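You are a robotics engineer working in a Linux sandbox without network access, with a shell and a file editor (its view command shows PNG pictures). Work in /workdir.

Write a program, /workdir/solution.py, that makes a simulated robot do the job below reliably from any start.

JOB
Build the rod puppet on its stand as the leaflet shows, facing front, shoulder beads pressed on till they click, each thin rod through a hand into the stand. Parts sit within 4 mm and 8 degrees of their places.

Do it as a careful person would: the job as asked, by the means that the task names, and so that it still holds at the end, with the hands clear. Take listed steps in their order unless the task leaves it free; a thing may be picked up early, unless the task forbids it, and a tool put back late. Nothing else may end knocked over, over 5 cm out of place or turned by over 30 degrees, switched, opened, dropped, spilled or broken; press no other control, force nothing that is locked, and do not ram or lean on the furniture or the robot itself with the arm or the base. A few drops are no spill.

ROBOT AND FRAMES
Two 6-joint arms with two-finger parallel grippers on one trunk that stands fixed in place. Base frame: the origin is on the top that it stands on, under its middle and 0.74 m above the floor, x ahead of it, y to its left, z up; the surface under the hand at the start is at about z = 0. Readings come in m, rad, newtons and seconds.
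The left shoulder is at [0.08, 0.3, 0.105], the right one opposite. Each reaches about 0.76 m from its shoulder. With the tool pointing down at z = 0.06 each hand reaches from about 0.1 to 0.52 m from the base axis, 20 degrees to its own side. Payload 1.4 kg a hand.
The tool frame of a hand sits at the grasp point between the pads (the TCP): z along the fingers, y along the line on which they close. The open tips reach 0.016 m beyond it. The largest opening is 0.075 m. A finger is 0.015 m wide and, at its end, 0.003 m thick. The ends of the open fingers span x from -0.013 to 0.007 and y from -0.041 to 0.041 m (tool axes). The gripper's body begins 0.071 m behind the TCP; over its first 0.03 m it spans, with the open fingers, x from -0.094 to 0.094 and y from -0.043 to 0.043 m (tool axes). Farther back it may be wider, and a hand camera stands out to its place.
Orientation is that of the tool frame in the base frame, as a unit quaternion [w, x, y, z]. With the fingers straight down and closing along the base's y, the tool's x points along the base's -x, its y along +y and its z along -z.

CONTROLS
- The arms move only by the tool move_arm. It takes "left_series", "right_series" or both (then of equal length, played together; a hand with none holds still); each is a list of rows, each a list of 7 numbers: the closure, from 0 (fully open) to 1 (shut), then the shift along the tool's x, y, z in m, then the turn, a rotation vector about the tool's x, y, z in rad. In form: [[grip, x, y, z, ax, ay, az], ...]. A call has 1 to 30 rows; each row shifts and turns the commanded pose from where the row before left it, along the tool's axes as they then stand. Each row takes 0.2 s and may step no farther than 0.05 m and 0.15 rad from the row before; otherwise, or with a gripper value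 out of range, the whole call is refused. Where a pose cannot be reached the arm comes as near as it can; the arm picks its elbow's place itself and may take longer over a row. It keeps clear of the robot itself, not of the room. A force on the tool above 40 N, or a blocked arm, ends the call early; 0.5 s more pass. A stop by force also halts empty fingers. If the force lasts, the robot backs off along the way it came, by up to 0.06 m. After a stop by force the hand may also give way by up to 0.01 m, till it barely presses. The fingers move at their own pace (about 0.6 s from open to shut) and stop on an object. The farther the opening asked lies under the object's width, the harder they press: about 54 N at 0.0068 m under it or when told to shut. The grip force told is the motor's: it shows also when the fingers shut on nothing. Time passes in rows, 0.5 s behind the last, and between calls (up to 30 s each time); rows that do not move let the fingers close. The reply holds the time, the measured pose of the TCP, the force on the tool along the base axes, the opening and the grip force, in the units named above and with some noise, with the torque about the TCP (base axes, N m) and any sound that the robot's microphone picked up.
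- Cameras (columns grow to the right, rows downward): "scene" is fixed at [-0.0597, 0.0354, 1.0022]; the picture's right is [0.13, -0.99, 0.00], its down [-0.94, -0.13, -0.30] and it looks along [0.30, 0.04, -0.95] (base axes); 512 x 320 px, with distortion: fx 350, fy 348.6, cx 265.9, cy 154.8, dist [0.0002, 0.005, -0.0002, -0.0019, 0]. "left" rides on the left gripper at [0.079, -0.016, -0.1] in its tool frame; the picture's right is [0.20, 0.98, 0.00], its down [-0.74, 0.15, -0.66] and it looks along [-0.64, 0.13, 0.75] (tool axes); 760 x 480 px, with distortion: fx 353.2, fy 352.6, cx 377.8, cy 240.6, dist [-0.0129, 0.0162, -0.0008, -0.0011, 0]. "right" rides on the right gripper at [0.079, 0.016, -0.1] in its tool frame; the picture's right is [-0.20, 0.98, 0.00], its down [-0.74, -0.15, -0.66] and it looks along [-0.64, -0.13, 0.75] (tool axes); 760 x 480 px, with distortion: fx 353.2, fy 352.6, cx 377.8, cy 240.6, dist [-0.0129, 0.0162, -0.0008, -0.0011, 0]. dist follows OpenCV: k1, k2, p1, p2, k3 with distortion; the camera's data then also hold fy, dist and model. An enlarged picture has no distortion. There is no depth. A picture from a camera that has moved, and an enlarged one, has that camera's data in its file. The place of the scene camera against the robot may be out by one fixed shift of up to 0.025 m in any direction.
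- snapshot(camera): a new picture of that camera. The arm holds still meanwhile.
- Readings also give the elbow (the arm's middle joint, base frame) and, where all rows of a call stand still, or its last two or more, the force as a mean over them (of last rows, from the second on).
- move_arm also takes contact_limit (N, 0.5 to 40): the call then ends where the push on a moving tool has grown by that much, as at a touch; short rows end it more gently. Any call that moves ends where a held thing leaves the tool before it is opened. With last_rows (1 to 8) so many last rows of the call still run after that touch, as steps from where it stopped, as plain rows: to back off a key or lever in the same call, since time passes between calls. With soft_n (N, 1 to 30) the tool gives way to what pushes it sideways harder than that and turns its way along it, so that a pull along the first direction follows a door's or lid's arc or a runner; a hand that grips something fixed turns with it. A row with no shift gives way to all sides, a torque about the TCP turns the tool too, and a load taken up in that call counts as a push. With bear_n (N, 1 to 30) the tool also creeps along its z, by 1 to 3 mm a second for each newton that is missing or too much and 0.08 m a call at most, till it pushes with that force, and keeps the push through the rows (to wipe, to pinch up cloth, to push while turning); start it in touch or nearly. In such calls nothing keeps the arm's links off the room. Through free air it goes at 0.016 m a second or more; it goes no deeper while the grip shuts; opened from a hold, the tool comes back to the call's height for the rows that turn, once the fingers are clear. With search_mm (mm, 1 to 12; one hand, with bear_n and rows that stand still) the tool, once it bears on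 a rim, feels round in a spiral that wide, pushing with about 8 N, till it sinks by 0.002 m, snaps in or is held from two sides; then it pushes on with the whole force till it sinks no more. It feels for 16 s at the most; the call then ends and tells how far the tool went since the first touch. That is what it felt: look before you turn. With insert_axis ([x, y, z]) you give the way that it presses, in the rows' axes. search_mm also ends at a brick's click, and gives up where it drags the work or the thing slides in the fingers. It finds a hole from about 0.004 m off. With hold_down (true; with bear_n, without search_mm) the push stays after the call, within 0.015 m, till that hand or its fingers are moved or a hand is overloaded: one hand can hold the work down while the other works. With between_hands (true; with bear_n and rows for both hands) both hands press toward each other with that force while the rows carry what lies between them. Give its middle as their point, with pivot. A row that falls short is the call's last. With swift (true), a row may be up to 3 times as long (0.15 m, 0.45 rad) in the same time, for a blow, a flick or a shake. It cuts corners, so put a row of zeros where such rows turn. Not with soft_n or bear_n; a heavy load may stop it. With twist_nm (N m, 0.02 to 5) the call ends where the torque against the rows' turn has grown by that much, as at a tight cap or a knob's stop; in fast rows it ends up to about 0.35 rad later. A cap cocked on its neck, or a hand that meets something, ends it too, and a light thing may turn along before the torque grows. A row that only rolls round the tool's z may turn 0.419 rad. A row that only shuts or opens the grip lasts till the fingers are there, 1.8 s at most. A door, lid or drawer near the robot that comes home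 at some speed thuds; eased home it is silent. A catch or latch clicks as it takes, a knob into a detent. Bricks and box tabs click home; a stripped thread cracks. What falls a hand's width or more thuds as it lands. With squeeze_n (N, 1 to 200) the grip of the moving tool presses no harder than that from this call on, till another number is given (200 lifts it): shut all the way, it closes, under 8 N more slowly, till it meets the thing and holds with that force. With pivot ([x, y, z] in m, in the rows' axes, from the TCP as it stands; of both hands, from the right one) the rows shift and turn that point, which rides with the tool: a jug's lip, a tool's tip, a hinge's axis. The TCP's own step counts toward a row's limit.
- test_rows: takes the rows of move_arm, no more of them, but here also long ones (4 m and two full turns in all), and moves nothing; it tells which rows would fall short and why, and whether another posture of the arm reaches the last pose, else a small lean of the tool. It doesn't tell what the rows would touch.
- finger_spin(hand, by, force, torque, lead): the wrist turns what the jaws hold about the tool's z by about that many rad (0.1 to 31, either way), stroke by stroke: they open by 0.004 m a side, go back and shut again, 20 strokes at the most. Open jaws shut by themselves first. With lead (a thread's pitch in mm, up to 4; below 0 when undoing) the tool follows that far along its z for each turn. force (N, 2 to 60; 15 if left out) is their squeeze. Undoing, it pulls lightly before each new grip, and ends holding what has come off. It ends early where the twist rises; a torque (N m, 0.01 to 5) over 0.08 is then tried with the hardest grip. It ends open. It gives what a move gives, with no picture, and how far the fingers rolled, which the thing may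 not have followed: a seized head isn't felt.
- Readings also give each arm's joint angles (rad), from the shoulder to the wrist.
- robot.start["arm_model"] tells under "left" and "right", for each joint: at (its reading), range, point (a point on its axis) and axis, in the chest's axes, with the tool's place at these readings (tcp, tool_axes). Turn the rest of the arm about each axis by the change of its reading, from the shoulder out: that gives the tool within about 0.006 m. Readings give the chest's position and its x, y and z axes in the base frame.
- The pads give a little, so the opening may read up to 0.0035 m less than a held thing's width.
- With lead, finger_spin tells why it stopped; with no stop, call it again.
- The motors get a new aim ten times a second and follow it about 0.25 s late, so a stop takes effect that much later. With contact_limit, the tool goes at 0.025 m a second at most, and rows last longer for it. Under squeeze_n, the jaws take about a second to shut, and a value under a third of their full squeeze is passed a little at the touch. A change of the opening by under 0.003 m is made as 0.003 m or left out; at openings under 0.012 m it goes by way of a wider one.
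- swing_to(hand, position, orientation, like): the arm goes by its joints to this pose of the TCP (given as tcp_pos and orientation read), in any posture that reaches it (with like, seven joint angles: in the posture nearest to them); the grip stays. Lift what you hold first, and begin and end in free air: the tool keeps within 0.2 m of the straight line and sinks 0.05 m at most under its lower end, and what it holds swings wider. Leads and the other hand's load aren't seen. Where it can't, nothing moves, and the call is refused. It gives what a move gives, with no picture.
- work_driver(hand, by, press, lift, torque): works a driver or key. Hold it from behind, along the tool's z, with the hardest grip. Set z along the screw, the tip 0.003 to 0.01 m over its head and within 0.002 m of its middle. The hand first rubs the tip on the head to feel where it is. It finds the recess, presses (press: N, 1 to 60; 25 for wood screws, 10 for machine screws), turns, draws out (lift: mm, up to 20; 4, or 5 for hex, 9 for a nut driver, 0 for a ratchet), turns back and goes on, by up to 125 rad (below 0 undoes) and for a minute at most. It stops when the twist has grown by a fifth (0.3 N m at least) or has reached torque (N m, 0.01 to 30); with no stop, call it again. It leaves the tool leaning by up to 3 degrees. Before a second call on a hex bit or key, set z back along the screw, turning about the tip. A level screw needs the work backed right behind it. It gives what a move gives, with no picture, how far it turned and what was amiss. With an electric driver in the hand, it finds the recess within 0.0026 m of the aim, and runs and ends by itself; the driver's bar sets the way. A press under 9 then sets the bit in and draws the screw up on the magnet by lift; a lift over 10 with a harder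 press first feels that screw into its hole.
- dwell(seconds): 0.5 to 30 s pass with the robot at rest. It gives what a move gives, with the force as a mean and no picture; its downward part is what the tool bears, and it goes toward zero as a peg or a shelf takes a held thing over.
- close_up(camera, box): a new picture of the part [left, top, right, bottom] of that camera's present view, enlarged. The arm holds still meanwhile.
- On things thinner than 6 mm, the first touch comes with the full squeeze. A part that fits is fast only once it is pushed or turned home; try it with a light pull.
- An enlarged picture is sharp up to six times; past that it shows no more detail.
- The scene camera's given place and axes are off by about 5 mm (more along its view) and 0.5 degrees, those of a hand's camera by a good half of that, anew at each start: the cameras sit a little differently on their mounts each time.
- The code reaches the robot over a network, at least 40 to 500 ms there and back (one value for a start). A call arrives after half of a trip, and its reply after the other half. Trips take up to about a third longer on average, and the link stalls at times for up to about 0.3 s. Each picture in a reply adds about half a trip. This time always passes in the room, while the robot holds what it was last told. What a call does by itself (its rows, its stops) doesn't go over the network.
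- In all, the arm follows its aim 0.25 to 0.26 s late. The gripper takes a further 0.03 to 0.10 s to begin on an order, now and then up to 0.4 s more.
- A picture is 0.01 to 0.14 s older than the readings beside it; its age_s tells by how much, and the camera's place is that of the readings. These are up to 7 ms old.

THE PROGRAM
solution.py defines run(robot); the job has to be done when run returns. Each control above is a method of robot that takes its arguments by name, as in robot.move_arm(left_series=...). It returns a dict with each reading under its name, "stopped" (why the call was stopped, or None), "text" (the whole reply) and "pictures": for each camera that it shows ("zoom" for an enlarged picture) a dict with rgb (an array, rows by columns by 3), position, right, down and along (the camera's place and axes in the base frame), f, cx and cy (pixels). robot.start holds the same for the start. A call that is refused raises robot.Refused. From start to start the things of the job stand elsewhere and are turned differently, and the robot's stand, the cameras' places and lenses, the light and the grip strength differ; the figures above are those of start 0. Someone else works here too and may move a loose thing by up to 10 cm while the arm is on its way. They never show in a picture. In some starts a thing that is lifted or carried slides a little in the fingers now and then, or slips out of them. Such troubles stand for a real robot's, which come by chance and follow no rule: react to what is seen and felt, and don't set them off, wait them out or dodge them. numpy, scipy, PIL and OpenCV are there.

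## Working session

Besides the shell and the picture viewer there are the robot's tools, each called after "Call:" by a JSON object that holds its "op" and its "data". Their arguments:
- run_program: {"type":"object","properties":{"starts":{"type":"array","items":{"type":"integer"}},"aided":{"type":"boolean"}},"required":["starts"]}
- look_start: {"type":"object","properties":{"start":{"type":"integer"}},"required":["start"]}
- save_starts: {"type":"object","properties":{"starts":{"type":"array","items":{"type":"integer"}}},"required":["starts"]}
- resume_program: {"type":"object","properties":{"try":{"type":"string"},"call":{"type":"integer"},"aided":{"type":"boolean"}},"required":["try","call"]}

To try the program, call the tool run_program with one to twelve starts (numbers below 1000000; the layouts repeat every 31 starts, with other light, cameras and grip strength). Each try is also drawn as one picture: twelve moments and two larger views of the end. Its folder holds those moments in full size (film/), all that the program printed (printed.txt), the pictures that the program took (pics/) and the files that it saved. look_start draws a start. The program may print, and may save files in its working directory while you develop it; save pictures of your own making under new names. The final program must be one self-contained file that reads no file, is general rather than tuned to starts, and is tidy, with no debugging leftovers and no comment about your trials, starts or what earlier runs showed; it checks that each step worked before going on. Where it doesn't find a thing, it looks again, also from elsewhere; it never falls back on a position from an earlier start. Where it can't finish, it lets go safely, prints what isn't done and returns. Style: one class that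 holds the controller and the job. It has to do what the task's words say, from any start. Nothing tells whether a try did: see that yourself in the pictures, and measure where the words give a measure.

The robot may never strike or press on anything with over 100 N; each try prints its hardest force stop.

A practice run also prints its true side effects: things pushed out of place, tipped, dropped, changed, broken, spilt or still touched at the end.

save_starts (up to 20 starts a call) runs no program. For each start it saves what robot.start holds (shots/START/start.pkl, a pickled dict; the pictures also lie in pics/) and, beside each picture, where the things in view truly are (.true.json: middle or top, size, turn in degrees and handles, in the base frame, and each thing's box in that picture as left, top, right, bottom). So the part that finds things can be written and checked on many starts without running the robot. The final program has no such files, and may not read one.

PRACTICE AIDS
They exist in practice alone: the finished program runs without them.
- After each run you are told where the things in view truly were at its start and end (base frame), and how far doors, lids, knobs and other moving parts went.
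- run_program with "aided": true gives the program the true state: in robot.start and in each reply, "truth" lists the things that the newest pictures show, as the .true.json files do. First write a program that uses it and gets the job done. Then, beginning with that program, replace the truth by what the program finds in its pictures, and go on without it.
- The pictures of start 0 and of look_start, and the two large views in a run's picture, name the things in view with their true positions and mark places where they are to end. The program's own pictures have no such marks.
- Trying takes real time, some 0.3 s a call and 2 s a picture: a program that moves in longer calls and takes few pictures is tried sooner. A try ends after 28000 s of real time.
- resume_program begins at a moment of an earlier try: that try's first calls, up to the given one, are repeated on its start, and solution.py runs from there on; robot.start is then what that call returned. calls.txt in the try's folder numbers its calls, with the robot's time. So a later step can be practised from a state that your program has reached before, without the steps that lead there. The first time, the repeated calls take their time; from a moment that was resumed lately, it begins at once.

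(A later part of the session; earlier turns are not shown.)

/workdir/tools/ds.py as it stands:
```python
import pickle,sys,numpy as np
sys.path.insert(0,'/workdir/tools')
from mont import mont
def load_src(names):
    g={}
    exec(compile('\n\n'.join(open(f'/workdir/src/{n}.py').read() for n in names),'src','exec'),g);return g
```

```bash
cd /workdir && cat src/c_fitting.py src/d_table.py src/e_finding.py
```

```text
# ---------------------------------------------------------------- fitting things to pictures

TONE_LOW, TONE_STEP, TONE_COUNT = np.array([-1.6, -1.2, -2.4]), np.array([0.05, 0.04, 0.1]), np.array([60, 60, 40])
TABLE_LEVELS, SHEEN_LEVELS = np.array([128, 65, 88]), np.array([92, 84, 88])


def tones(view, pixels):
    """Redness, blueness and brightness at the pixels, as logarithms relative to the table's colour."""
    levels = np.log(sample(view.rgb, pixels) + np.float32(8)) - view.balance
    levels[..., [0, 2]] -= levels[..., [1]]
    return levels[..., [0, 2, 1]]


def likeness_table(lights):
    """For every colour, how well each tone suits it, from 0 to 1. The last row, for NOTHING, is all ones.

    Lights: the ways in which the colours may be seen, each as a share of the full light, a sheen and a weight."""
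    cells = TONE_LOW + (np.indices(TONE_COUNT).reshape(3, -1).T + 0.5) * TONE_STEP
    table = np.zeros((len(SHADES) + 1, len(cells)), np.float32)
    for (colour, shades), (light, sheen, weight) in itertools.product(SHADES.items(), lights):
        for shade in np.array(shades):
            levels = np.exp(shade[2] + np.array([shade[0], shade[1], 0])) * TABLE_LEVELS
            middle = np.log(((levels - 8) * light + 8 + sheen * SHEEN_LEVELS) / TABLE_LEVELS)
            middle[:2] -= middle[2]
            squares = (((cells - middle) / (shade[3:] + 0.03 * (1 - light))) ** 2).sum(1)
            table[colour] = np.maximum(table[colour], weight * np.exp(-0.25 * np.maximum(squares - 4, 0)))
    table[NOTHING] = 1
    return table


LIKENESS = likeness_table([(1, 0, 1)])
LIKENESS_IN_SHADOW = likeness_table([(1, 0, 1), (0.55, 0, 0.86), (0.3, 0, 0.74), (0.6, 0.2, 0.7), (0.6, 0.6, 0.5)])


def tone_cells(tone):
    cell = np.clip((tone - TONE_LOW) / TONE_STEP, 0, TONE_COUNT - 1).astype(int)
    return (cell[..., 0] * TONE_COUNT[1] + cell[..., 1]) * TONE_COUNT[2] + cell[..., 2]


def edge_scores(view, edges, pixels, reach):
    """From 0 to 1, how much the picture looks like these edges when they are laid at these pixels."""
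    sides = [tones(view, pixels + sign * edges.across * reach) for sign in (-1, 1)]
    cells = [tone_cells(side) for side in sides]
    contrast = (sides[0] - sides[1]) ** 2 @ np.array([2.0, 2.0, 1.0])
    score = contrast / (contrast + 0.012)
    for k in (0, 1):
        known = 0.1 + 0.9 * LIKENESS_IN_SHADOW[edges.colours[k], cells[k]]
        score *= np.where(edges.colours[k] == NOTHING, 1 - 0.5 * LIKENESS[edges.colours[1 - k], cells[k]], known)
    return score


def expected_edges(thing, view, things, most):
    """A thing's visible edges with their pixels and with how these move as the thing moves."""
    edges = visible_edges(thing, view, [t for t in [*things, *view.robot] if t is not thing])
    if len(edges.points) < 6:
        return None
    chosen = np.unique(np.linspace(0, len(edges.points) - 1, most).astype(int))
    points, normals = edges.points[chosen], edges.normals[chosen]
    axes = thing.pose[:3, :3].T
    moves = np.concatenate([np.broadcast_to(axes[:, None], (3, *points.shape)),
                            np.cross(axes[:, None], points - thing.pose[:3, 3])])
    pixels = project(view, points)
    along = unit(project(view, points + 0.01 * unit(np.cross(normals, points - view.pose[:3, 3]))) - pixels)
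    across = along[:, ::-1] * [1, -1]
    scale = ((project(view, points + 0.01 * normals) - pixels) * across).sum(1) / 0.01
    return Record(points=points, normals=normals, colours=edges.colours[:, chosen], pixels=pixels, moves=moves,
                  across=across * np.sign(scale)[:, None], scale=np.abs(scale),
                  flow=(project(view, points + 1e-4 * moves) - pixels) / 1e-4)


def search(thing, views, things, rounds=4, tries=250):
    """Moves a thing, within its doubt, to where its edges suit the views best. Gives the score there."""
    shown = [(view, edges) for view in views if (edges := expected_edges(thing, view, things, 70))]
    if not shown:
        return 0.0
    chance = np.random.default_rng(0)
    root = np.linalg.cholesky(thing.doubt)
    best, spread, score = np.zeros(6), 1.3 * np.eye(6), 0.0
    for _ in range(rounds):
        guesses = best + chance.normal(size=(tries, 6)) @ spread.T * np.linspace(0, 1.2, tries)[:, None] ** 0.5
        scores = -0.002 * (guesses ** 2).sum(1)
        for view, edges in shown:
            blur = np.sqrt(np.mean(np.tensordot((root @ spread).T, edges.flow, 1) ** 2) * 6)
            reach = np.maximum(np.clip(0.5 * blur, 0.5 * edges.scale, thing.shape.radius / 14 * edges.scale), 1.8)
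            pixels = edges.pixels + np.tensordot(guesses @ root.T, edges.flow, 1)
            scores += edge_scores(view, edges, pixels, reach[:, None]).sum(1) / sum(len(e.points) for _, e in shown)
        elite = guesses[np.argsort(-scores)[:tries // 14]]
        best, score = elite[0], scores.max()
        spread = np.linalg.cholesky(0.35 * np.cov(elite.T) + 0.05 * spread @ spread.T)
    thing.pose = thing.pose @ from_step(root @ best)
    return score


def measure_edges(view, edges, reach):
    """How far each edge truly lies from where it is expected (mm), and how clear it is."""
    span = np.maximum(reach * edges.scale, 1.5)
    offsets = np.linspace(-1.3, 1.3, 23)[:, None] * span
    pixels = edges.pixels + offsets[..., None] * edges.across
    stride = np.maximum(0.12 * span, 1)[:, None] * edges.across
    slope = length(sum(sample(view.rgb, pixels + aside + stride).astype(float) - sample(view.rgb, pixels + aside - stride)
                       for aside in np.multiply.outer([-1.5, 0, 1.5], edges.across[:, ::-1] * [1, -1])))
    before, here, after = slope[:-2], slope[1:-1], slope[2:]
    clear = edge_scores(view, edges, pixels[1:-1], np.maximum(0.6 * edges.scale, 2)[:, None])
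    clear *= (here >= before) & (here > after)
    peak = np.argmax(clear * np.sqrt(here) * np.exp(-0.5 * (offsets[1:-1] / span) ** 2), 0), np.arange(len(span))
    between = (after[peak] - before[peak]) / np.maximum(2 * (2 * here[peak] - before[peak] - after[peak]), 1e-6)
    found = offsets[1:-1][peak] + np.clip(between, -0.5, 0.5) * (offsets[1] - offsets[0])
    faint = np.clip(0.14 * length(sample(view.rgb, edges.pixels[None])[0].astype(float)), 9, 20)
    return found / edges.scale, clear[peak] * np.minimum(here[peak] / faint, 1)


def refine(movers, views, things, priors):
    """Fits several things to the edges in several views at once, allowing for a small error of each view.

    Sets each thing's pose, doubt and support (how much of its outline the pictures bear out)."""
    count = 6 * len(movers)
    size = count + len(views) * (3 + len(movers))
    errors = np.zeros(size - count)
    for reach in (1.8, 1.0, 0.6):
        rows, gaps, weights, noises, tally = [], [], [], [], np.zeros((len(movers), 2))
        for (v, view), (m, thing) in itertools.product(enumerate(views), enumerate(movers)):
            edges = expected_edges(thing, view, things, 260)
            if not edges:
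                continue
            row, first = np.zeros((len(edges.points), size)), count + v * (3 + len(movers))
            row[:, 6 * m:6 * m + 6] = (edges.moves * edges.normals).sum(2).T
            row[:, first:first + 3] = edges.normals * view.error
            outward = ((edges.points - edges.points.mean(0)) * edges.normals).sum(1)
            noise = np.hypot(0.15, 0.25 / edges.scale)
            row[:, first + 3 + m] = 0.6 * noise * outward / (np.abs(outward).mean() + 0.1)
            known = row[:, count:] @ errors
            edges.pixels = edges.pixels + (known * edges.scale)[:, None] * edges.across
            gap, clear = measure_edges(view, edges, reach)
            tally[m] += clear.sum(), len(clear)
            rows.append(row), gaps.append(gap + known), noises.append(noise)
            weights.append(clear ** 2 * min(1, 50 / len(clear)) / noise ** 2)
        for thing, (borne, expected) in zip(movers, tally):
            thing.support, thing.shown = borne / max(expected, 12), int(expected)
        if not rows:
            return
        rows, gaps, weights, noises = map(np.concatenate, (rows, gaps, weights, noises))
        belief, start, step = np.eye(size), np.zeros(size), np.r_[np.zeros(count), errors]
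        for m, (thing, (prior, doubt)) in enumerate(zip(movers, priors)):
            belief[6 * m:6 * m + 6, 6 * m:6 * m + 6] = np.linalg.inv(doubt)
            start[6 * m:6 * m + 6] = to_step(invert(thing.pose) @ prior)
        for width in np.geomspace(4 * reach, 1.3, 6):
            weighted = rows.T * weights / (1 + ((gaps - rows @ step) / (width * noises)) ** 2 / 2) ** 2
            doubt = np.linalg.inv(belief + weighted @ rows)
            step = doubt @ (belief @ start + weighted @ gaps)
        errors = step[count:]
        for m, thing in enumerate(movers):
            thing.pose = thing.pose @ from_step(step[6 * m:6 * m + 6])
            thing.doubt = doubt[6 * m:6 * m + 6, 6 * m:6 * m + 6]


def fit(movers, views, things):
    priors = [(thing.pose, thing.doubt) for thing in movers]
    for thing in movers:
        search(thing, views, things, 5, 600)
    refine(movers, views, things, priors)


def align(view, known, things):
    """Shifts a view sideways until some things of known pose suit it."""
    shown = [edges for thing in known if (edges := expected_edges(thing, view, things, 80))]
    grid = np.array(list(itertools.product(range(-9, 10), repeat=2))) @ view.pose[:3, :2].T
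    best, count = np.zeros(3), sum(len(edges.points) for edges in shown) + 10
    for stride in (0.9, 0.25):
        shifts = best + stride * grid
        scores = -0.002 * length(shifts) ** 2
        for edges in shown:
            reach = np.maximum(0.8 * stride * edges.scale, 1.8)[:, None]
            scores += edge_scores(view, edges, project(view, edges.points + shifts[:, None]), reach).sum(1) / count
        best = shifts[scores.argmax()]
    view.pose = shift(-best) @ view.pose


def surface_tones(thing, view, things):
    """The colours that a view should show at some points of a thing, and the cells of the tones that it has there."""
    points = apply(thing.pose, line_points(thing.shape, np.array([500.0, 0, 0]), 5)[0])
    points = points[::len(points) // 150 + 1]
    points = points + 2 * unit(middle_of(thing) - points)
    pixels, eye = project(view, points), view.pose[:3, 3]
    _, colours, index = hit_things([thing, *things, *view.robot], eye, unit(points - eye))
    shown = (index == 0) & inside(view, pixels)
    return colours[shown], tone_cells(tones(view, pixels[None]))[0, shown]


def colour_match(thing, views, things):
    """From 0 to 1, how well the views show a thing's colours where it should be."""
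    matches = [LIKENESS_IN_SHADOW[surface_tones(thing, view, things)] for view in views]
    return np.concatenate([np.zeros(3), *matches]).mean()


def bare_share(thing, view, things):
    """From 0 to 1, how much bare table a view shows where a thing should be."""
    colours, cells = surface_tones(thing, view, things)
    return np.sum(LIKENESS_IN_SHADOW[TABLE, cells] > LIKENESS_IN_SHADOW[colours, cells] + 0.1) / (len(cells) + 10)


def middle_of(thing):
    return apply(thing.pose, thing.shape.middle)


def doubt_of(shifts, turns, about=np.eye(4)):
    """Covariance of a thing's pose from deviations in mm and degrees along the axes of a frame fixed to it."""
    turn, lever = about[:3, :3], np.cross(np.eye(3), about[:3, 3])
    carry = np.block([[turn, lever @ turn], [np.zeros((3, 3)), turn]])
    return carry @ np.diag(np.r_[np.broadcast_to(shifts, 3), np.radians(np.broadcast_to(turns, 3))] ** 2) @ carry.T
# ---------------------------------------------------------------- the table's grain as a map

MAP_LOW, MAP_SIZE = np.array([-250, -850]), np.array([1150, 1700])


def table_colour(views):
    """The logarithm of the table's colour in one camera: the commonest reddish brown that it sees."""
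    pixels = np.concatenate([view.rgb[::6, ::6].reshape(-1, 3) for view in views]).astype(float) + 8
    redness = np.log(pixels[:, 0] / pixels[:, 1])
    reddish = np.percentile(redness, 92)
    return np.log(np.median(pixels[np.abs(redness - reddish + 0.04) < 0.09], 0)).astype(np.float32)


def pixel_grid(view, step):
    return np.stack(np.meshgrid(*(np.arange(step / 2 - 0.5, size, step) for size in view.size)), -1)


def likeness(view, pixels, colour):
    return LIKENESS[colour, tone_cells(tones(view, pixels))]


def table_grain(view, steepness):
    """The grain of the bare table in a view, seen from straight above at one cell to the mm, and where it is valid."""
    grid = pixel_grid(view, 4)
    tone, lines = tones(view, grid), sight_lines(view, grid)
    bare = (np.abs(tone[..., :2]) < 0.14).all(-1) & (np.abs(tone[..., 2] + 0.3) < 0.9) & (lines[..., 2] < -steepness)
    bare = ndimage.median_filter(bare, 3)
    if bare.sum() < 50:
        return None
    cells = np.clip(on_level(view, grid[bare])[:, :2] - MAP_LOW, 0, MAP_SIZE).astype(int)
    low, size = cells.min(0), np.ptp(cells, axis=0)
    if size.min() < 40:
        return None
    lens = np.array([[view.f, 0, view.centre[0]], [0, view.f, view.centre[1]], [0, 0, 1]])
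    warp = lens @ invert(view.pose)[:3] @ np.c_[[0, 1, 0, 0], [1, 0, 0, 0], [*(low + MAP_LOW), 0, 1]]
    level, valid = (cv2.warpPerspective(image, warp, tuple(size[::-1].tolist()), flags=cv2.WARP_INVERSE_MAP | cv2.INTER_LINEAR)
                    for image in (np.log(view.rgb[..., 1] + np.float32(8)), cv2.resize(bare.astype(np.float32), view.size)))
    valid = (valid > 0.8).astype(np.float32)
    fine, coarse = (cv2.GaussianBlur(level * valid, (0, 0), s) / (cv2.GaussianBlur(valid, (0, 0), s) + 1e-6) for s in (0.8, 5))
    return Record(grain=np.clip(fine - coarse, -0.08, 0.08) * valid, valid=valid > 0, low=low,
                  window=tuple(slice(a, a + n) for a, n in zip(low, size)))


def extend_map(chart, view, steepness):
    seen = table_grain(view, steepness)
    if seen:
        np.copyto(chart[seen.window], seen.grain, where=chart[seen.window] == 0)


def match_grain(view, chart, reach, half=16):
    """Pixels of the view and the places on the map whose grain they show."""
    seen, pixels, places = table_grain(view, 0.36), [], []
    if not seen:
        return np.zeros((0, 2)), np.zeros((0, 3))
    whole = cv2.blur((seen.valid & (chart[seen.window] != 0)).astype(np.float32), (2 * half + 1,) * 2,
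                     borderType=cv2.BORDER_CONSTANT) > 0.98
    cells = np.unique((on_level(view, pixel_grid(view, 36 if reach > 10 else 22)).reshape(-1, 3)[:, :2] - MAP_LOW) // 14, axis=0)
    cells = 14 * cells.astype(int)
    wide = half + reach
    cells = cells[np.all((cells >= np.maximum(seen.low, wide)) & (cells < np.minimum(seen.low + whole.shape, MAP_SIZE - wide)), 1)]
    for cell in cells[whole[tuple((cells - seen.low).T)]]:
        (i, j), (k, m) = cell, cell - seen.low
        scores = cv2.matchTemplate(chart[i - wide:i + wide + 1, j - wide:j + wide + 1],
                                   seen.grain[k - half:k + half + 1, m - half:m + half + 1], cv2.TM_CCOEFF_NORMED)
        a, b = np.unravel_index(scores.argmax(), scores.shape)
        top = scores[max(a - 1, 0):a + 2, max(b - 1, 0):b + 2]
        if top.shape != (3, 3) or top[1, 1] < 0.55:
            continue
        mixed = (top[0, 2] + top[2, 0] - top[0, 0] - top[2, 2]) / 4
        bend = np.array([[2 * top[1, 1] - top[0, 1] - top[2, 1], mixed], [mixed, 2 * top[1, 1] - top[1, 0] - top[1, 2]]])
        if np.linalg.eigvalsh(bend)[0] > 0.01:
            between = np.linalg.solve(bend, [top[2, 1] - top[0, 1], top[1, 2] - top[1, 0]]) / 2
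            pixels.append(project(view, [*(cell + MAP_LOW), 0]))
            places.append([*(cell + MAP_LOW + (a, b) - reach + between), 0])
    return np.reshape(pixels, (-1, 2)), np.reshape(places, (-1, 3))


def solve_view(view, prior, spread):
    """Sets a view's pose, and its doubt, from its matches with the map. Gives the matches' errors in pixels."""
    def errors(step):
        view.pose = prior @ from_step(step)
        return (project(view, view.places) - view.pixels).ravel()

    step, belief = to_step(invert(prior) @ view.pose), np.linalg.inv(doubt_of(spread, 0.3 * spread))
    for width in (8, 3, 1.2, 0.7, 0.7):
        gaps = errors(step)
        slopes = np.array([errors(step + 1e-5 * unit_step) - gaps for unit_step in np.eye(6)]) / 1e-5
        weighted = slopes * np.repeat(1 / (1 + (length(gaps.reshape(-1, 2)) / width) ** 2) ** 2, 2) / 0.4 ** 2
        view.doubt = np.linalg.inv(belief + weighted @ slopes.T)
        step = step - view.doubt @ (belief @ step + weighted @ gaps)
    return errors(step).reshape(-1, 2)


def locate_view(view, chart, reaches):
    """Corrects the pose of a hand camera's view by the table's grain. Tells whether that worked."""
    prior = view.pose
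    for reach in reaches:
        view.pixels, view.places = match_grain(view, chart, reach)
        if len(view.pixels) >= 8:
            flat = on_level(view, view.pixels)[:, :2]
            agreed = cv2.findHomography(flat, view.places[:, :2], cv2.RANSAC, 0.7 + reach / 25)[1][:, 0] > 0
            view.pixels, view.places = view.pixels[agreed], view.places[agreed]
        if len(view.pixels) >= 8 and reach > 10:
            start = view.pose
            def errors(step):
                view.pose = start @ from_step(step)
                return np.r_[(project(view, view.places) - view.pixels).ravel(), step[:3] / 10]
            errors(least_squares(errors, np.zeros(6)).x)
        if len(view.pixels) < 8 or (length(solve_view(view, prior, reaches[0] / 5)) < 0.8 + reach / 25).sum() < 8:
            view.pose = prior
            return False
    return True
# ---------------------------------------------------------------- finding things on the table

TABLE_MIDDLE, TABLE_REACH = np.array([300, 0]), np.array([400, 720])


def level_map(views, grid, colour, height):
    """How much the views agree that a colour lies at this height over each place of the grid."""
    points = np.dstack([grid, np.full(grid.shape[:2], height)]).astype(np.float32)
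    total, count = np.zeros(grid.shape[:2]), np.full(grid.shape[:2], 0.2)
    for view in views:
        pixels = project(view, points)
        shown = inside(view, pixels)
        if shown.any():
            window = ndimage.find_objects(shown.astype(int))[0]
            shown = shown[window] * sample(view.unhidden, pixels[window] / 8 - 0.44)
            total[window] += shown * likeness(view, pixels[window], colour)
            count[window] += shown
    return (total / count).astype(np.float32)


def likely_poses(kind, rest, views, middle, reach, count, cell=3):
    """Poses, about a middle, at which the colours seen from above suit a thing that rests in the given way."""
    form = SHAPES[kind]
    grid = middle + np.stack(np.meshgrid(*(np.arange(-r, r, cell) for r in reach), indexing="ij"), -1)
    half = int((length(apply(rest, form.middle)[:2]) + form.radius + 20) / cell)
    eye = 1e4 * UP
    lines = unit(np.c_[np.indices((2 * half + 1,) * 2).reshape(2, -1).T * cell - half * cell, np.zeros((2 * half + 1) ** 2)] - eye)
    depth, colours, _ = (a.reshape(2 * half + 1, -1) for a in hit_things([thing_at(kind, rest)], eye, lines))
    layers = []
    for colour in set(colours.ravel()) - {NOTHING, BORE}:
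        patch = (colours == colour).astype(np.float32)
        if patch.sum() > 0.05 * (colours != NOTHING).sum():
            ring = cv2.dilate(patch, cv2.getStructuringElement(cv2.MORPH_ELLIPSE, (11, 11))) - patch
            layers.append((level_map(views, grid, colour, eye[2] - np.median(depth[patch > 0])),
                           patch / patch.sum() - 0.7 * ring / ring.sum()))
    yaws = np.arange(0, 360, 360 if kind in ROUND and abs(rest[2, 2]) > 0.99 else 5)
    best, turn = np.full(grid.shape[:2], -np.inf), np.zeros(grid.shape[:2])
    for yaw in yaws:
        spin = cv2.getRotationMatrix2D((half, half), float(yaw), 1)
        score = sum(cv2.filter2D(level, -1, cv2.warpAffine(kernel, spin, kernel.shape)) for level, kernel in layers)
        best, turn = np.maximum(score, best), np.where(score > best, np.radians(yaw), turn)
    peaks = np.argwhere((best == ndimage.maximum_filter(best, 7)) & (best > 0.1))
    peaks = sorted(map(tuple, peaks), key=lambda peak: -best[peak])[:count]
    return [upright(*grid[peak], turn[peak]) @ rest for peak in peaks]


def best_views(views, point, count):
    """The views that show a point largest."""
    def size(view):
        pixel = project(view, point)
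        return inside(view, pixel, 12) * sample(view.unhidden, pixel[None, None] / 8)[0, 0] * view.f / length(point - view.pose[:3, 3])

    return [view for view in sorted(views, key=size, reverse=True)[:count] if size(view) > 0]


def sliding_doubt(thing, slide, turn):
    """The doubt of a thing that rests on the table."""
    tip = 0.05 if abs(thing.pose[2, 2]) > 0.999 else 2.5
    return doubt_of((slide, slide, 0.2 + tip / 3), (tip, tip, turn), pose(thing.pose[:3, :3].T, thing.shape.middle))


def contents(holder, names):
    """The named parts, where their holder bears them."""
    return {name: thing_at(STEPS[name].kind, holder.pose @ shift(at), doubt_of(1, 2))
            for name, at in HOLDERS.get(holder.kind, {}).items() if name in names}


def try_pose(kind, frame, views, things, inside_it=()):
    """The thing fitted near a pose on the table, turned whichever way suits the views best, with its merit."""
    views, trials = best_views(views, apply(frame, SHAPES[kind].middle), 5), []
    turns = 1 if kind in ROUND or frame[2, 2] < 0.99 else 8 if kind == "head" else 2
    for yaw in np.arange(turns) * 2 * np.pi / turns:
        thing = thing_at(kind, frame @ upright(0, 0, yaw))
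        prior = thing.pose, sliding_doubt(thing, 12 if kind in HOLDERS else 3, 15 if kind == "head" else 5)
        thing.doubt = prior[1]
        trials.append((search(thing, views, things, rounds=5), thing, prior))
    trials = sorted(trials, key=lambda trial: -trial[0])[:2]
    for _, thing, prior in trials:
        thing.doubt = prior[1] / 4
        search(thing, views, things)
        refine([thing], views, things, [prior])
        parts = list(contents(thing, inside_it).values())
        fit(parts, views, [thing, *things])
        thing.merit = np.mean([t.support for t in [thing, *parts]]) * colour_match(thing, views, things + parts)
        thing.merit *= min(thing.shown / 60, 1)
    return max((thing for _, thing, _ in trials), key=lambda thing: thing.merit)


def chest_mark(torso, views, things):
    """Above zero where the views show the gold V on the side taken for the torso's front, below zero otherwise."""
    total = 0.0
    for view in views:
        eye = view.pose[:3, 3]
        facing = unit(eye - middle_of(torso)) @ torso.pose[:3, 0]
        points = apply(torso.pose, list(itertools.product([13.5 * np.sign(facing)], range(-8, 9, 2), range(18, 43, 2))))
        pixels = project(view, points)
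        shown = inside(view, pixels) & (hit_things([torso, *things, *view.robot], eye, unit(points - eye))[2] == 0)
        if abs(facing) > 0.35 and shown.mean() > 0.7 and view.f > 0.7 * length(eye - points[0]):
            redness = tones(view, pixels[None, shown])[0, :, 0]
            total += facing * np.clip((np.ptp(np.percentile(redness, [15, 92])) - 0.35) / 0.15, -1, 1)
    return total
```

```bash
cd /workdir && cat tools/dev.py tools/ed.py tools/st.sh tools/lg.sh tools/zf.py tmp/q.py; ls runs | tail -20
```

```text
"""dev harness: log.txt, fit overlays (ov/), state pickles per step (state_<step>.pkl) for resume (tmp/resume.txt = path of state)"""
import os
os.environ['OPENBLAS_NUM_THREADS']='1'
from dv import overlay
from ga import *
import traceback
cv2.setNumThreads(1)
S=Record(calls=0,t=0,n=0,reply=None,steps=0,plays=[])
def log(*a):
    with open('log.txt','a') as f: print('%4d %4.0f'%(S.calls,S.t),*a,file=f)
def v(x,p=1): return '('+' '.join('%.*f'%(p,a) for a in np.ravel(x))+')'
class Spy:
    def __init__(s,r): s.r=r;s.start=r.start;s.Refused=r.Refused
    def __getattr__(s,n):
        def call(**k):
            try: r=getattr(s.r,n)(**k)
            except s.Refused as e: log('REFUSED',n,str(e)[:200]);raise
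            S.calls+=1;S.t=r.get('t',S.t)
            if 'left_opening' in r: S.reply=r
            if r.get('stopped'): log('STOPPED',r['stopped'])
            for l in r['text'].split('\n'):
                if any(w in l.lower() for w in('heard','short','clear of')): log('TEXT',l[:200])
            return r
        return call
def wrap(name,before=None,after=None):
    f=getattr(PuppetBuilder,name,None)
    if not f: return
    def g(b,*a,**k):
        if before: before(b,*a,**k)
        try: r=f(b,*a,**k)
        except Setback as e:
            if not hasattr(e,'seen'): e.seen=1;log('SETBACK',name,type(e).__name__,e)
            raise
        if after: after(r,b,*a,**k)
        return r
    setattr(PuppetBuilder,name,g)
def force(arm): return v(S.reply[arm.side+'_contact_force'],0)
def ov(b,tag,things,views):
    os.makedirs('ov',exist_ok=True);ims=[]
    for w in views:
        im=(255*(w.rgb/255)**.8).astype(np.uint8)
        for t,c in zip(things[::-1],((0,255,255),(255,0,255),(0,255,0))):
            for p in project(w,visible_edges(t,w,[o for o in b.around()+w.robot if o is not t]).points): cv2.circle(im,(int(p[0]*16),int(p[1]*16)),16,c,-1,cv2.LINE_AA,4)
        ims.append(im[:,120:640] if im.shape[1]>700 else im)
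    if ims: mont('ov/%04d_%s.jpg'%(S.calls,tag),ims,len(ims))
_fit=G['fit']
def fit2(m,views,things):
    p=[t.pose for t in m];dd=[t.doubt for t in m];_fit(m,views,things)
    if S.steps and m:
        os.makedirs('fits',exist_ok=True)
        V=[Record(**{**vars(w),'order':0,'sighting':0,'rgb':cv2.imencode('.jpg',w.rgb[...,::-1],[cv2.IMWRITE_JPEG_QUALITY,97,cv2.IMWRITE_JPEG_SAMPLING_FACTOR,cv2.IMWRITE_JPEG_SAMPLING_FACTOR_444])[1]}) for w in views]
        f='fits/%04d_%s.pkl'%(S.calls,m[-1].kind.replace(' ',''))
        if not os.path.exists(f): pickle.dump((m,V,things,list(zip(p,dd))),open(f,'wb'))
        log('  fit',''.join(w.camera[0] for w in views),*['%s s%d/%d d%s r%s'%(t.kind,100*t.support,t.shown,v(t.pose[:3,3]-q[:3,3]),v(np.degrees(Rotation.from_matrix(t.pose[:3,:3]@q[:3,:3].T).as_rotvec()))) for t,q in zip(m,p)]);ov(S.b,m[-1].kind.replace(' ',''),m,views)
G['fit']=fit2
def save(b,name):
    S.steps+=1
    r=b.robot;b.robot=None;pickle.dump((vars(b),S.calls),open('state_%s.pkl'%name.replace(' ','_'),'wb'));b.robot=r;log('=== STEP',name,'cpu %.0f'%time.process_time())
def pl(p,b,n): log('plan',n,p.arm.side,'tilt %d w%d cost %.1f at%s'%(np.degrees(np.arcsin(p.grip.tool[2,0])),p.grip.width,p.cost,v(p.start[:3,3],0)),'spot'+v(p.spot[:2,3],0) if getattr(p,'spot',None) is not None else '',v(getattr(p,'turn',0),2))
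wrap('persist',lambda b,f,*a:f.__name__=='g' or save(b,f.__name__[0]+' '+a[0]));wrap('forget',lambda b,t:log('FORGET',t.kind));wrap('plan',None,pl);wrap('plan_turn',None,pl)
wrap('find',None,lambda r,b,n,*a,**k:log('find',n,n in b.things,r and ('%.2f'%r.merit,v(r.pose[:3,3],0))))
wrap('explore',None,lambda r,b,V,h:log('explore',len(h),[(w.camera,getattr(w,'located',0)) for w in r]))
wrap('carry',None,lambda r,b,arm,f,h,*a,**k:log('  carry %.1f'%h,v(upright(0,0,yaw_of(f))[:3,:3]@r),'F',force(arm),'op %.1f'%arm.opening))
wrap('pick',None,lambda r,b,n,p:log('picked op %.1f'%p.arm.opening,'off',v(apply(p.arm.grip@p.grip.tool,PAD)-PAD)))
wrap('measure',None,lambda r,b,arm,par,m,*a:log(' measured',v(arm.held.pose[:3,3]-r[:3,3]),'tilt',v(np.degrees(arm.held.pose[:2,2])),v(np.degrees(r[:2,2]))))
wrap('is_home',None,lambda r,b,n:log('home',n,r,v(b.gap),'yaw %.1f'%np.degrees(yaw_of(invert(b.seat_of(n))@b.things[n].pose))))
wrap('let_go',lambda b,*a:log('let go'))
_cm=G['chest_mark']
def cm(*a):
    r=_cm(*a);log('chest %.2f'%r);return r
G['chest_mark']=cm
_play=PuppetBuilder.play
def play2(b,arm,P,*a,**k):
    q0,c0=arm.joints,arm.command
    try: return _play(b,arm,P,*a,**k)
    finally:
        r=S.reply;S.plays.append(dict(call=S.calls,side=arm.side,q0=q0,c0=c0,P=np.array(P),q=arm.joints,F=r[arm.side+'_contact_force'],T=r[arm.side+'_ft_torque'],raw=r[arm.side+'_joint angles'],by=[f.name for f in traceback.extract_stack() if f.filename=='src'],held=arm.held and arm.held.kind,text=r['text'],other=b.other(arm).joints))
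PuppetBuilder.play=play2
def run(robot):
    r=Spy(robot)
    try:
        if robot.start.get('t',99)>1:
            w=open('/workdir/tmp/resume.txt').read().split();k=os.getcwd().split('start')[1].split('_')[0]
            d,S.calls=pickle.load(open('/workdir/runs/'+[x for x in w if x.split('/')[0].split('start')[1].split('_')[0]==k][0],'rb'))
            b=S.b=PuppetBuilder.__new__(PuppetBuilder);vars(b).update(d);b.robot=r
            for t in b.things.values(): t.shape=SHAPES[t.kind]
            b.take_readings(r.dwell(seconds=0.5))
        else:
            b=S.b=PuppetBuilder(r);b.look_around()
        if os.path.exists('/workdir/tmp/exp.py'): exec(open('/workdir/tmp/exp.py').read(),{**globals(),'b':b});return
        b.build();print('done')
    except Exception as e:
        log('ERROR',[(f.name,f.lineno) for f in traceback.extract_tb(e.__traceback__) if f.filename=="src"],repr(e));print(b.built[-1:],repr(e))
    pickle.dump(S.plays,open('plays.pkl','wb'))
def sub(f,a,b):
    f='/workdir/src/'+f+'.py';s=open(f).read();assert a in s,a;open(f,'w').write(s.replace(a,b,1))
def redef(f,text):
    "replace the def (method or function) of the same name by the text"
    import re
    f='/workdir/src/'+f+'.py';s=open(f).read();text=text.strip('\n')+'\n'
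    ind,name=re.search(r'^( *)def (\w+)\(',text,re.M).groups()
    m=re.search(r'^%sdef %s\(.*\n(?:\n*%s +\S.*\n)*'%(ind,name,ind),s,re.M);assert m,name
    open(f,'w').write(s[:m.start()]+text+s[m.end():])
#!/bin/bash
# st.sh NNN : measures per step and setbacks
for d in $(ls -dv /workdir/runs/$1_start*); do [ -f $d/log.txt ] || continue; echo -n "${d##*start}: "; awk '/=== STEP/{if(n)printf "%s%d%s ",n,c,(p>1||(p&&n~/^f/)?"p"p:"");n=($5=="f"?"f":"")substr($6,1,3)(($6=="first"||$6=="second")?substr($7,1,1):"");sub("fir","1",n);sub("sec","2",n);c=0;p=0}/measured/{c++}/picked/{p++}END{printf "%s%d p%d\n",n,c,p}' $d/log.txt; grep -E "SETBACK|FORGET|ERROR|REFUSED|STOPPED|TEXT|SHUN" $d/log.txt | grep -v "heard: snap" | cut -c1-4,10-${3:-130} | head -${2:-8}; done
#!/bin/bash
# lg.sh run from to : compact log
awk -v a=$2 -v b=$3 '$1+0>=a && $1+0<=b' /workdir/runs/$1/log.txt | cut -c1-4,10-190 | sed 's/ F (.*op.*//; s/-0\.0/0/g; s/\b0\.0\b/0/g' | tr -s ' ' | awk '{if($2=="carry"){$1="";$2="";printf " >%s",$0}else printf "\n%s",$0}' | tr -s ' '; echo
"zf.py size_mm files... : zoomed overlays about the foot of the last mover"
from fits import *
def zoom(things,w,others,point,mm,size=400):
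    E=[visible_edges(t,w,[o for o in others+w.robot if o is not t]) for t in things];m=project(w,point);k=size/(mm*w.f/length(point-w.pose[:3,3]))
    u=unit(project(w,point+UP)-m);R=np.array([[-u[1],u[0]],[-u[0],-u[1]]])*k;A=np.c_[R,size/2-R@m]
    im=cv2.warpAffine(w.rgb,A,(size,size),flags=cv2.INTER_CUBIC);im=(255*(im/255)**0.75).astype(np.uint8)
    for e,c in zip(E[::-1],((0,255,255),(255,0,255))):
        for p in project(w,e.points)@A[:,:2].T+A[:,2]: cv2.circle(im,(int(p[0]*16),int(p[1]*16)),16,c,-1,cv2.LINE_AA,4)
    cv2.putText(im,w.camera[0],(4,14),0,.5,(255,255,0));return im
if __name__=='__main__':
    ims=[]
    for f in sys.argv[2:]:
        m,V,things,pri=loadfit(glob.glob('/workdir/runs/'+f.replace(':','/fits/')+'*')[0])
        ims+=[zoom(m,w,things,m[-1].pose[:3,3],float(sys.argv[1])) for w in V]
    mont('/workdir/tmp/m.jpg',ims,3)
import sys;sys.path.insert(0,'/workdir/tmp')
from pl import *
P=pickle.load(open(f'runs/{sys.argv[1]}/plays.pkl','rb'))
for p in P:
  if int(sys.argv[2])<=p['call']<=int(sys.argv[3]):
    print(p['call'],p['side'][0],p['by'][-1][:5],len(p['P']),'cmd-q',((p['P'][-1]-p['q'])*1000).round().astype(int),'q0',p['q0'].round(2),'q',p['q'].round(2),link_frames(p['side'],p['q'])[3][:3,3].round(),[l[58:230] for l in p['text'].split('\n') if 'reach' in l])
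011_start4
012_start0
013_start0
013_start1
013_start2
013_start3
013_start4
013_start5
014_start0
015_start0
016_start0
016_start3
016_start4
016_start5
017_start0
017_start1
017_start3
017_start4
017_start5
017_start6
```

```bash
cd /workdir && ls runs/017_start3 runs/017_start3/film | head -50; cat tools/ga.py tmp/pl.py tools/fits.py; ls shots | head -40; df -h . | tail -1; grep -h -B1 -A1 "robot's body" -r runs/017_start*/log.txt | head -20 | cut -c1-300
```

```text
runs/017_start3:
calls.txt
film
film.png
fits
log.txt
ov
pics
plays.pkl
printed.txt
solution.py
state_a_blue_arm.pkl
state_a_collar.pkl
state_a_crown.pkl
state_a_first_bead.pkl
state_a_first_thin_rod.pkl
state_a_head.pkl
state_a_main_rod.pkl
state_a_red_arm.pkl
state_a_sash.pkl
state_a_second_bead.pkl
state_a_second_thin_rod.pkl
state_a_skirt.pkl
state_a_torso.pkl
state_f_torso.pkl

runs/017_start3/film:
00_0s.png
01_51s.png
02_126s.png
03_200s.png
04_301s.png
05_439s.png
06_578s.png
07_758s.png
08_902s.png
09_1087s.png
10_1226s.png
11_1423s.png
from ds import *
import glob,os,time
G=load_src([os.path.basename(f)[:-3] for f in sorted(glob.glob('/workdir/src/*.py'))]);globals().update({k:v for k,v in G.items() if k[:2]!='__'})
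np.set_printoptions(precision=2,suppress=True,linewidth=160)
import sys;sys.path.insert(0,'/workdir/tools')
from ga import *
def J6(side,q):
    T=link_frames(side,q)[3];M=link_frames(side,q+1e-5*np.eye(6))[3]
    return np.r_[(M[:,:3,3]-T[:3,3]).T/1e-2,Rotation.from_matrix(M[:,:3,:3]@T[:3,:3].T).as_rotvec().T/1e-5]
if __name__=='__main__':
  P=pickle.load(open(f'runs/{sys.argv[1]}/plays.pkl','rb'))
  for p in P[-int(sys.argv[2]):]:
    tau=-J6(p['side'],p['q']).T@np.r_[p['F'],p['T']]
    print(p['call'],p['by'][-1],((p['P'][-1]-p['q'])*1000).round(),tau,p['F'],link_frames(p['side'],p['q'])[3][:3,3].round(1))
  print(P[-1]['text'][:1200])
from ga import *
def loadfit(f):
    m,V,things,pri=pickle.load(open(f,'rb'))
    for v in V: v.rgb=cv2.imdecode(v.rgb,1)[...,::-1].copy()
    for t in [*things,*m]:
        if hasattr(t,'kind'): t.shape=SHAPES[t.kind]
    return m,V,things,pri
def draw(things,w,others,size=380):
    E=[visible_edges(t,w,[o for o in others+w.robot if o is not t]) for t in things];P=project(w,E[-1].points)
    if len(P)<3: return np.zeros((size,size,3),np.uint8)
    m=(P.min(0)+P.max(0))/2;k=size/(np.ptp(P,axis=0).max()*1.25+8);A=np.array([[k,0,size/2-k*m[0]],[0,k,size/2-k*m[1]]])
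    im=cv2.warpAffine(w.rgb,A,(size,size),flags=cv2.INTER_CUBIC);im=(255*(im/255)**0.75).astype(np.uint8)
    for e in E:
        for p in project(w,e.points)@A[:,:2].T+A[:,2]: cv2.circle(im,(int(p[0]*16),int(p[1]*16)),14,(0,255,255),-1,cv2.LINE_AA,4)
    return im
0
1
10
11
12
13
14
2
3
4
5
6
7
8
9
/dev/vda        252G  6.2G   76G   8% /
 483  844   fit r bead s89/76 d(0.2 -0.3 0.0) r(0.0 0.0 -0.0)
 485  848 TEXT right hand out of reach, approached as far as the arm can: row 5 (row 5: the arm would meet the robot's body; short by 0.003 m and 0.017 rad)
 485  848 SETBACK pick Setback the right arm was stopped
--
 495  872   fit r bead s85/89 d(-1.0 -3.6 0.0) r(-0.0 -0.0 0.0)
 497  876 TEXT right hand out of reach, approached as far as the arm can: row 4 (row 4: the arm would meet the robot's body; short by 0.004 m and 0.0 rad)
 497  876 SETBACK pick Setback the right arm was stopped
--
 507  900   fit r bead s86/88 d(0.2 -0.0 0.0) r(-0.0 -0.0 0.0)
 509  904 TEXT right hand out of reach, approached as far as the arm can: row 4 (row 4: the arm would meet the robot's body; short by 0.007 m and 0.0 rad)
 509  904 SETBACK pick Setback the right arm was stopped
--
 570  965   fit l crown s88/230 d(-0.1 0.2 0.1) r(-0.0 -0.0 0.0)
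 572  969 TEXT left hand out of reach, approached as far as the arm can: row 6 (row 6: the arm would meet the robot's body; short by 0.004 m and 0.0 rad)
 572  969 SETBACK pick Setback the left arm was stopped
```

View /workdir/start0/pics/000_scene.png

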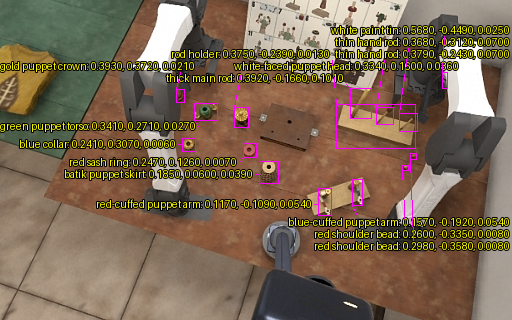

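View /workdir/runs/017_start3/film.png

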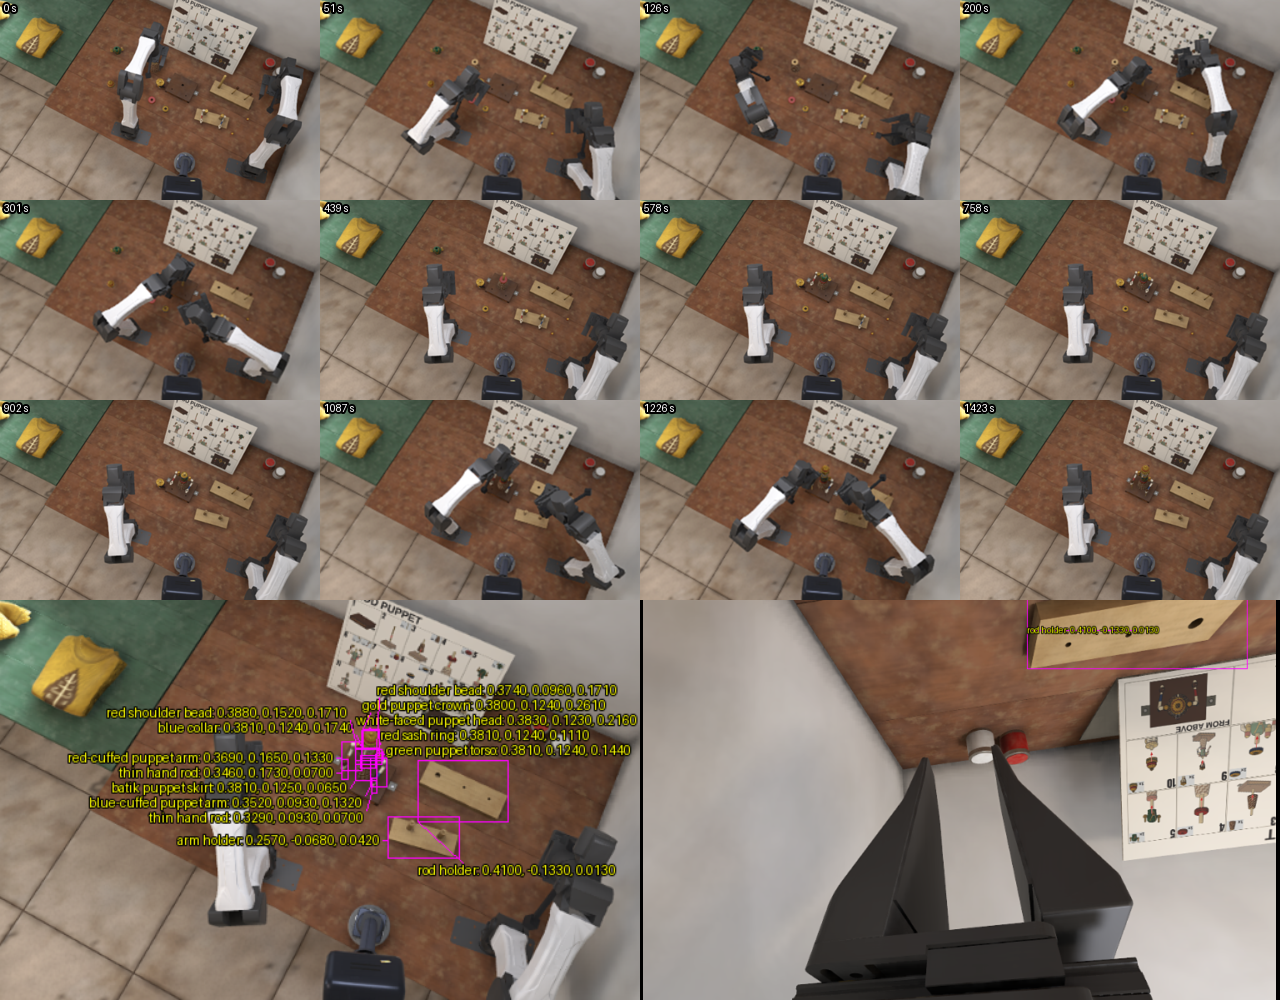

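```bash
cd /workdir && tools/st.sh 017 6; grep -n "STEP" runs/017_start3/log.txt | tail -4; tail -3 runs/017_start3/log.txt
```

```text
0: mai2 ski3 sas2 tor2 red2 blu2 1b2 2b2 ftor0p1 col2 hea2p2 cro2 ftor0 1t3 2t3 p1
1: mai2 ski3 sas2 tor2 red2 blu2 1b4 2b2 ftor0p1 col2 hea2 cro5 ftor0 1t3 2t3 p1
3: mai3 ski2 sas2 tor2 red2 blu2 1b5 2b2 ftor0 col2 hea3 cro2 ftor0 1t3 2t6 p1
4: mai2 ski4 sas2 tor2p2 red5 blu2 1b0 p0
  70 FORGET bead
 251 FORGET bead
 357 FORGET bead
 485 TEXT right hand out of reach, approached as far as the arm can: row 5 (row 5: the arm would meet the robot's body; short
 485 SETBACK pick Setback the right arm was stopped
 497 TEXT right hand out of reach, approached as far as the arm can: row 4 (row 4: the arm would meet the robot's body; short
5: mai2 ski6 sas2 tor2 red2 blu3 1b2 2b2 ftor0p1 col2 hea2 cro4 ftor0 1t3 2t3 p1
 505 SETBACK pick Missing the head is not where it was
 505 FORGET head
 572 TEXT left hand out of reach, approached as far as the arm can: row 6 (row 6: the arm would meet the robot's body; short 
 572 SETBACK pick Setback the left arm was stopped
6: mai3 ski2 sas2 tor2 red3 blu21 1b3 2b36 ftor0p1 col2 hea2 cro2 ftor0 1t3 p1
1082 SETBACK measure Setback the left arm was stopped
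1091 TEXT left hand out of reach, approached as far as the arm can: row 14 (row 14: joint 4 at its end (1 is at the shoulder)
1091 SETBACK measure Setback the left arm was stopped
1096 TEXT left hand out of reach, approached as far as the arm can: row 3 (row 3: joint 4 at its end (1 is at the shoulder); 
1096 SETBACK measure Setback the left arm was stopped
1101 TEXT left hand out of reach, approached as far as the arm can: row 2 (row 2: joint 4 at its end (1 is at the shoulder); 
310: 522 1018 === STEP a crown cpu 118
331: 558 1090 === STEP f torso cpu 125
334: 560 1090 === STEP a first thin rod cpu 126
373: 623 1223 === STEP a second thin rod cpu 140
 717 1404 let go
 722 1410   fit rl blue arm s73/369 d(-0.3 0.2 0.1) r(-0.7 -0.7 -1.5) thin rod s83/176 d(0.3 0.1 -0.2) r(-0.5 -0.3 -0.0)
 722 1410 home second thin rod True (-0.2 1.2 -0.0) yaw -40.5
```

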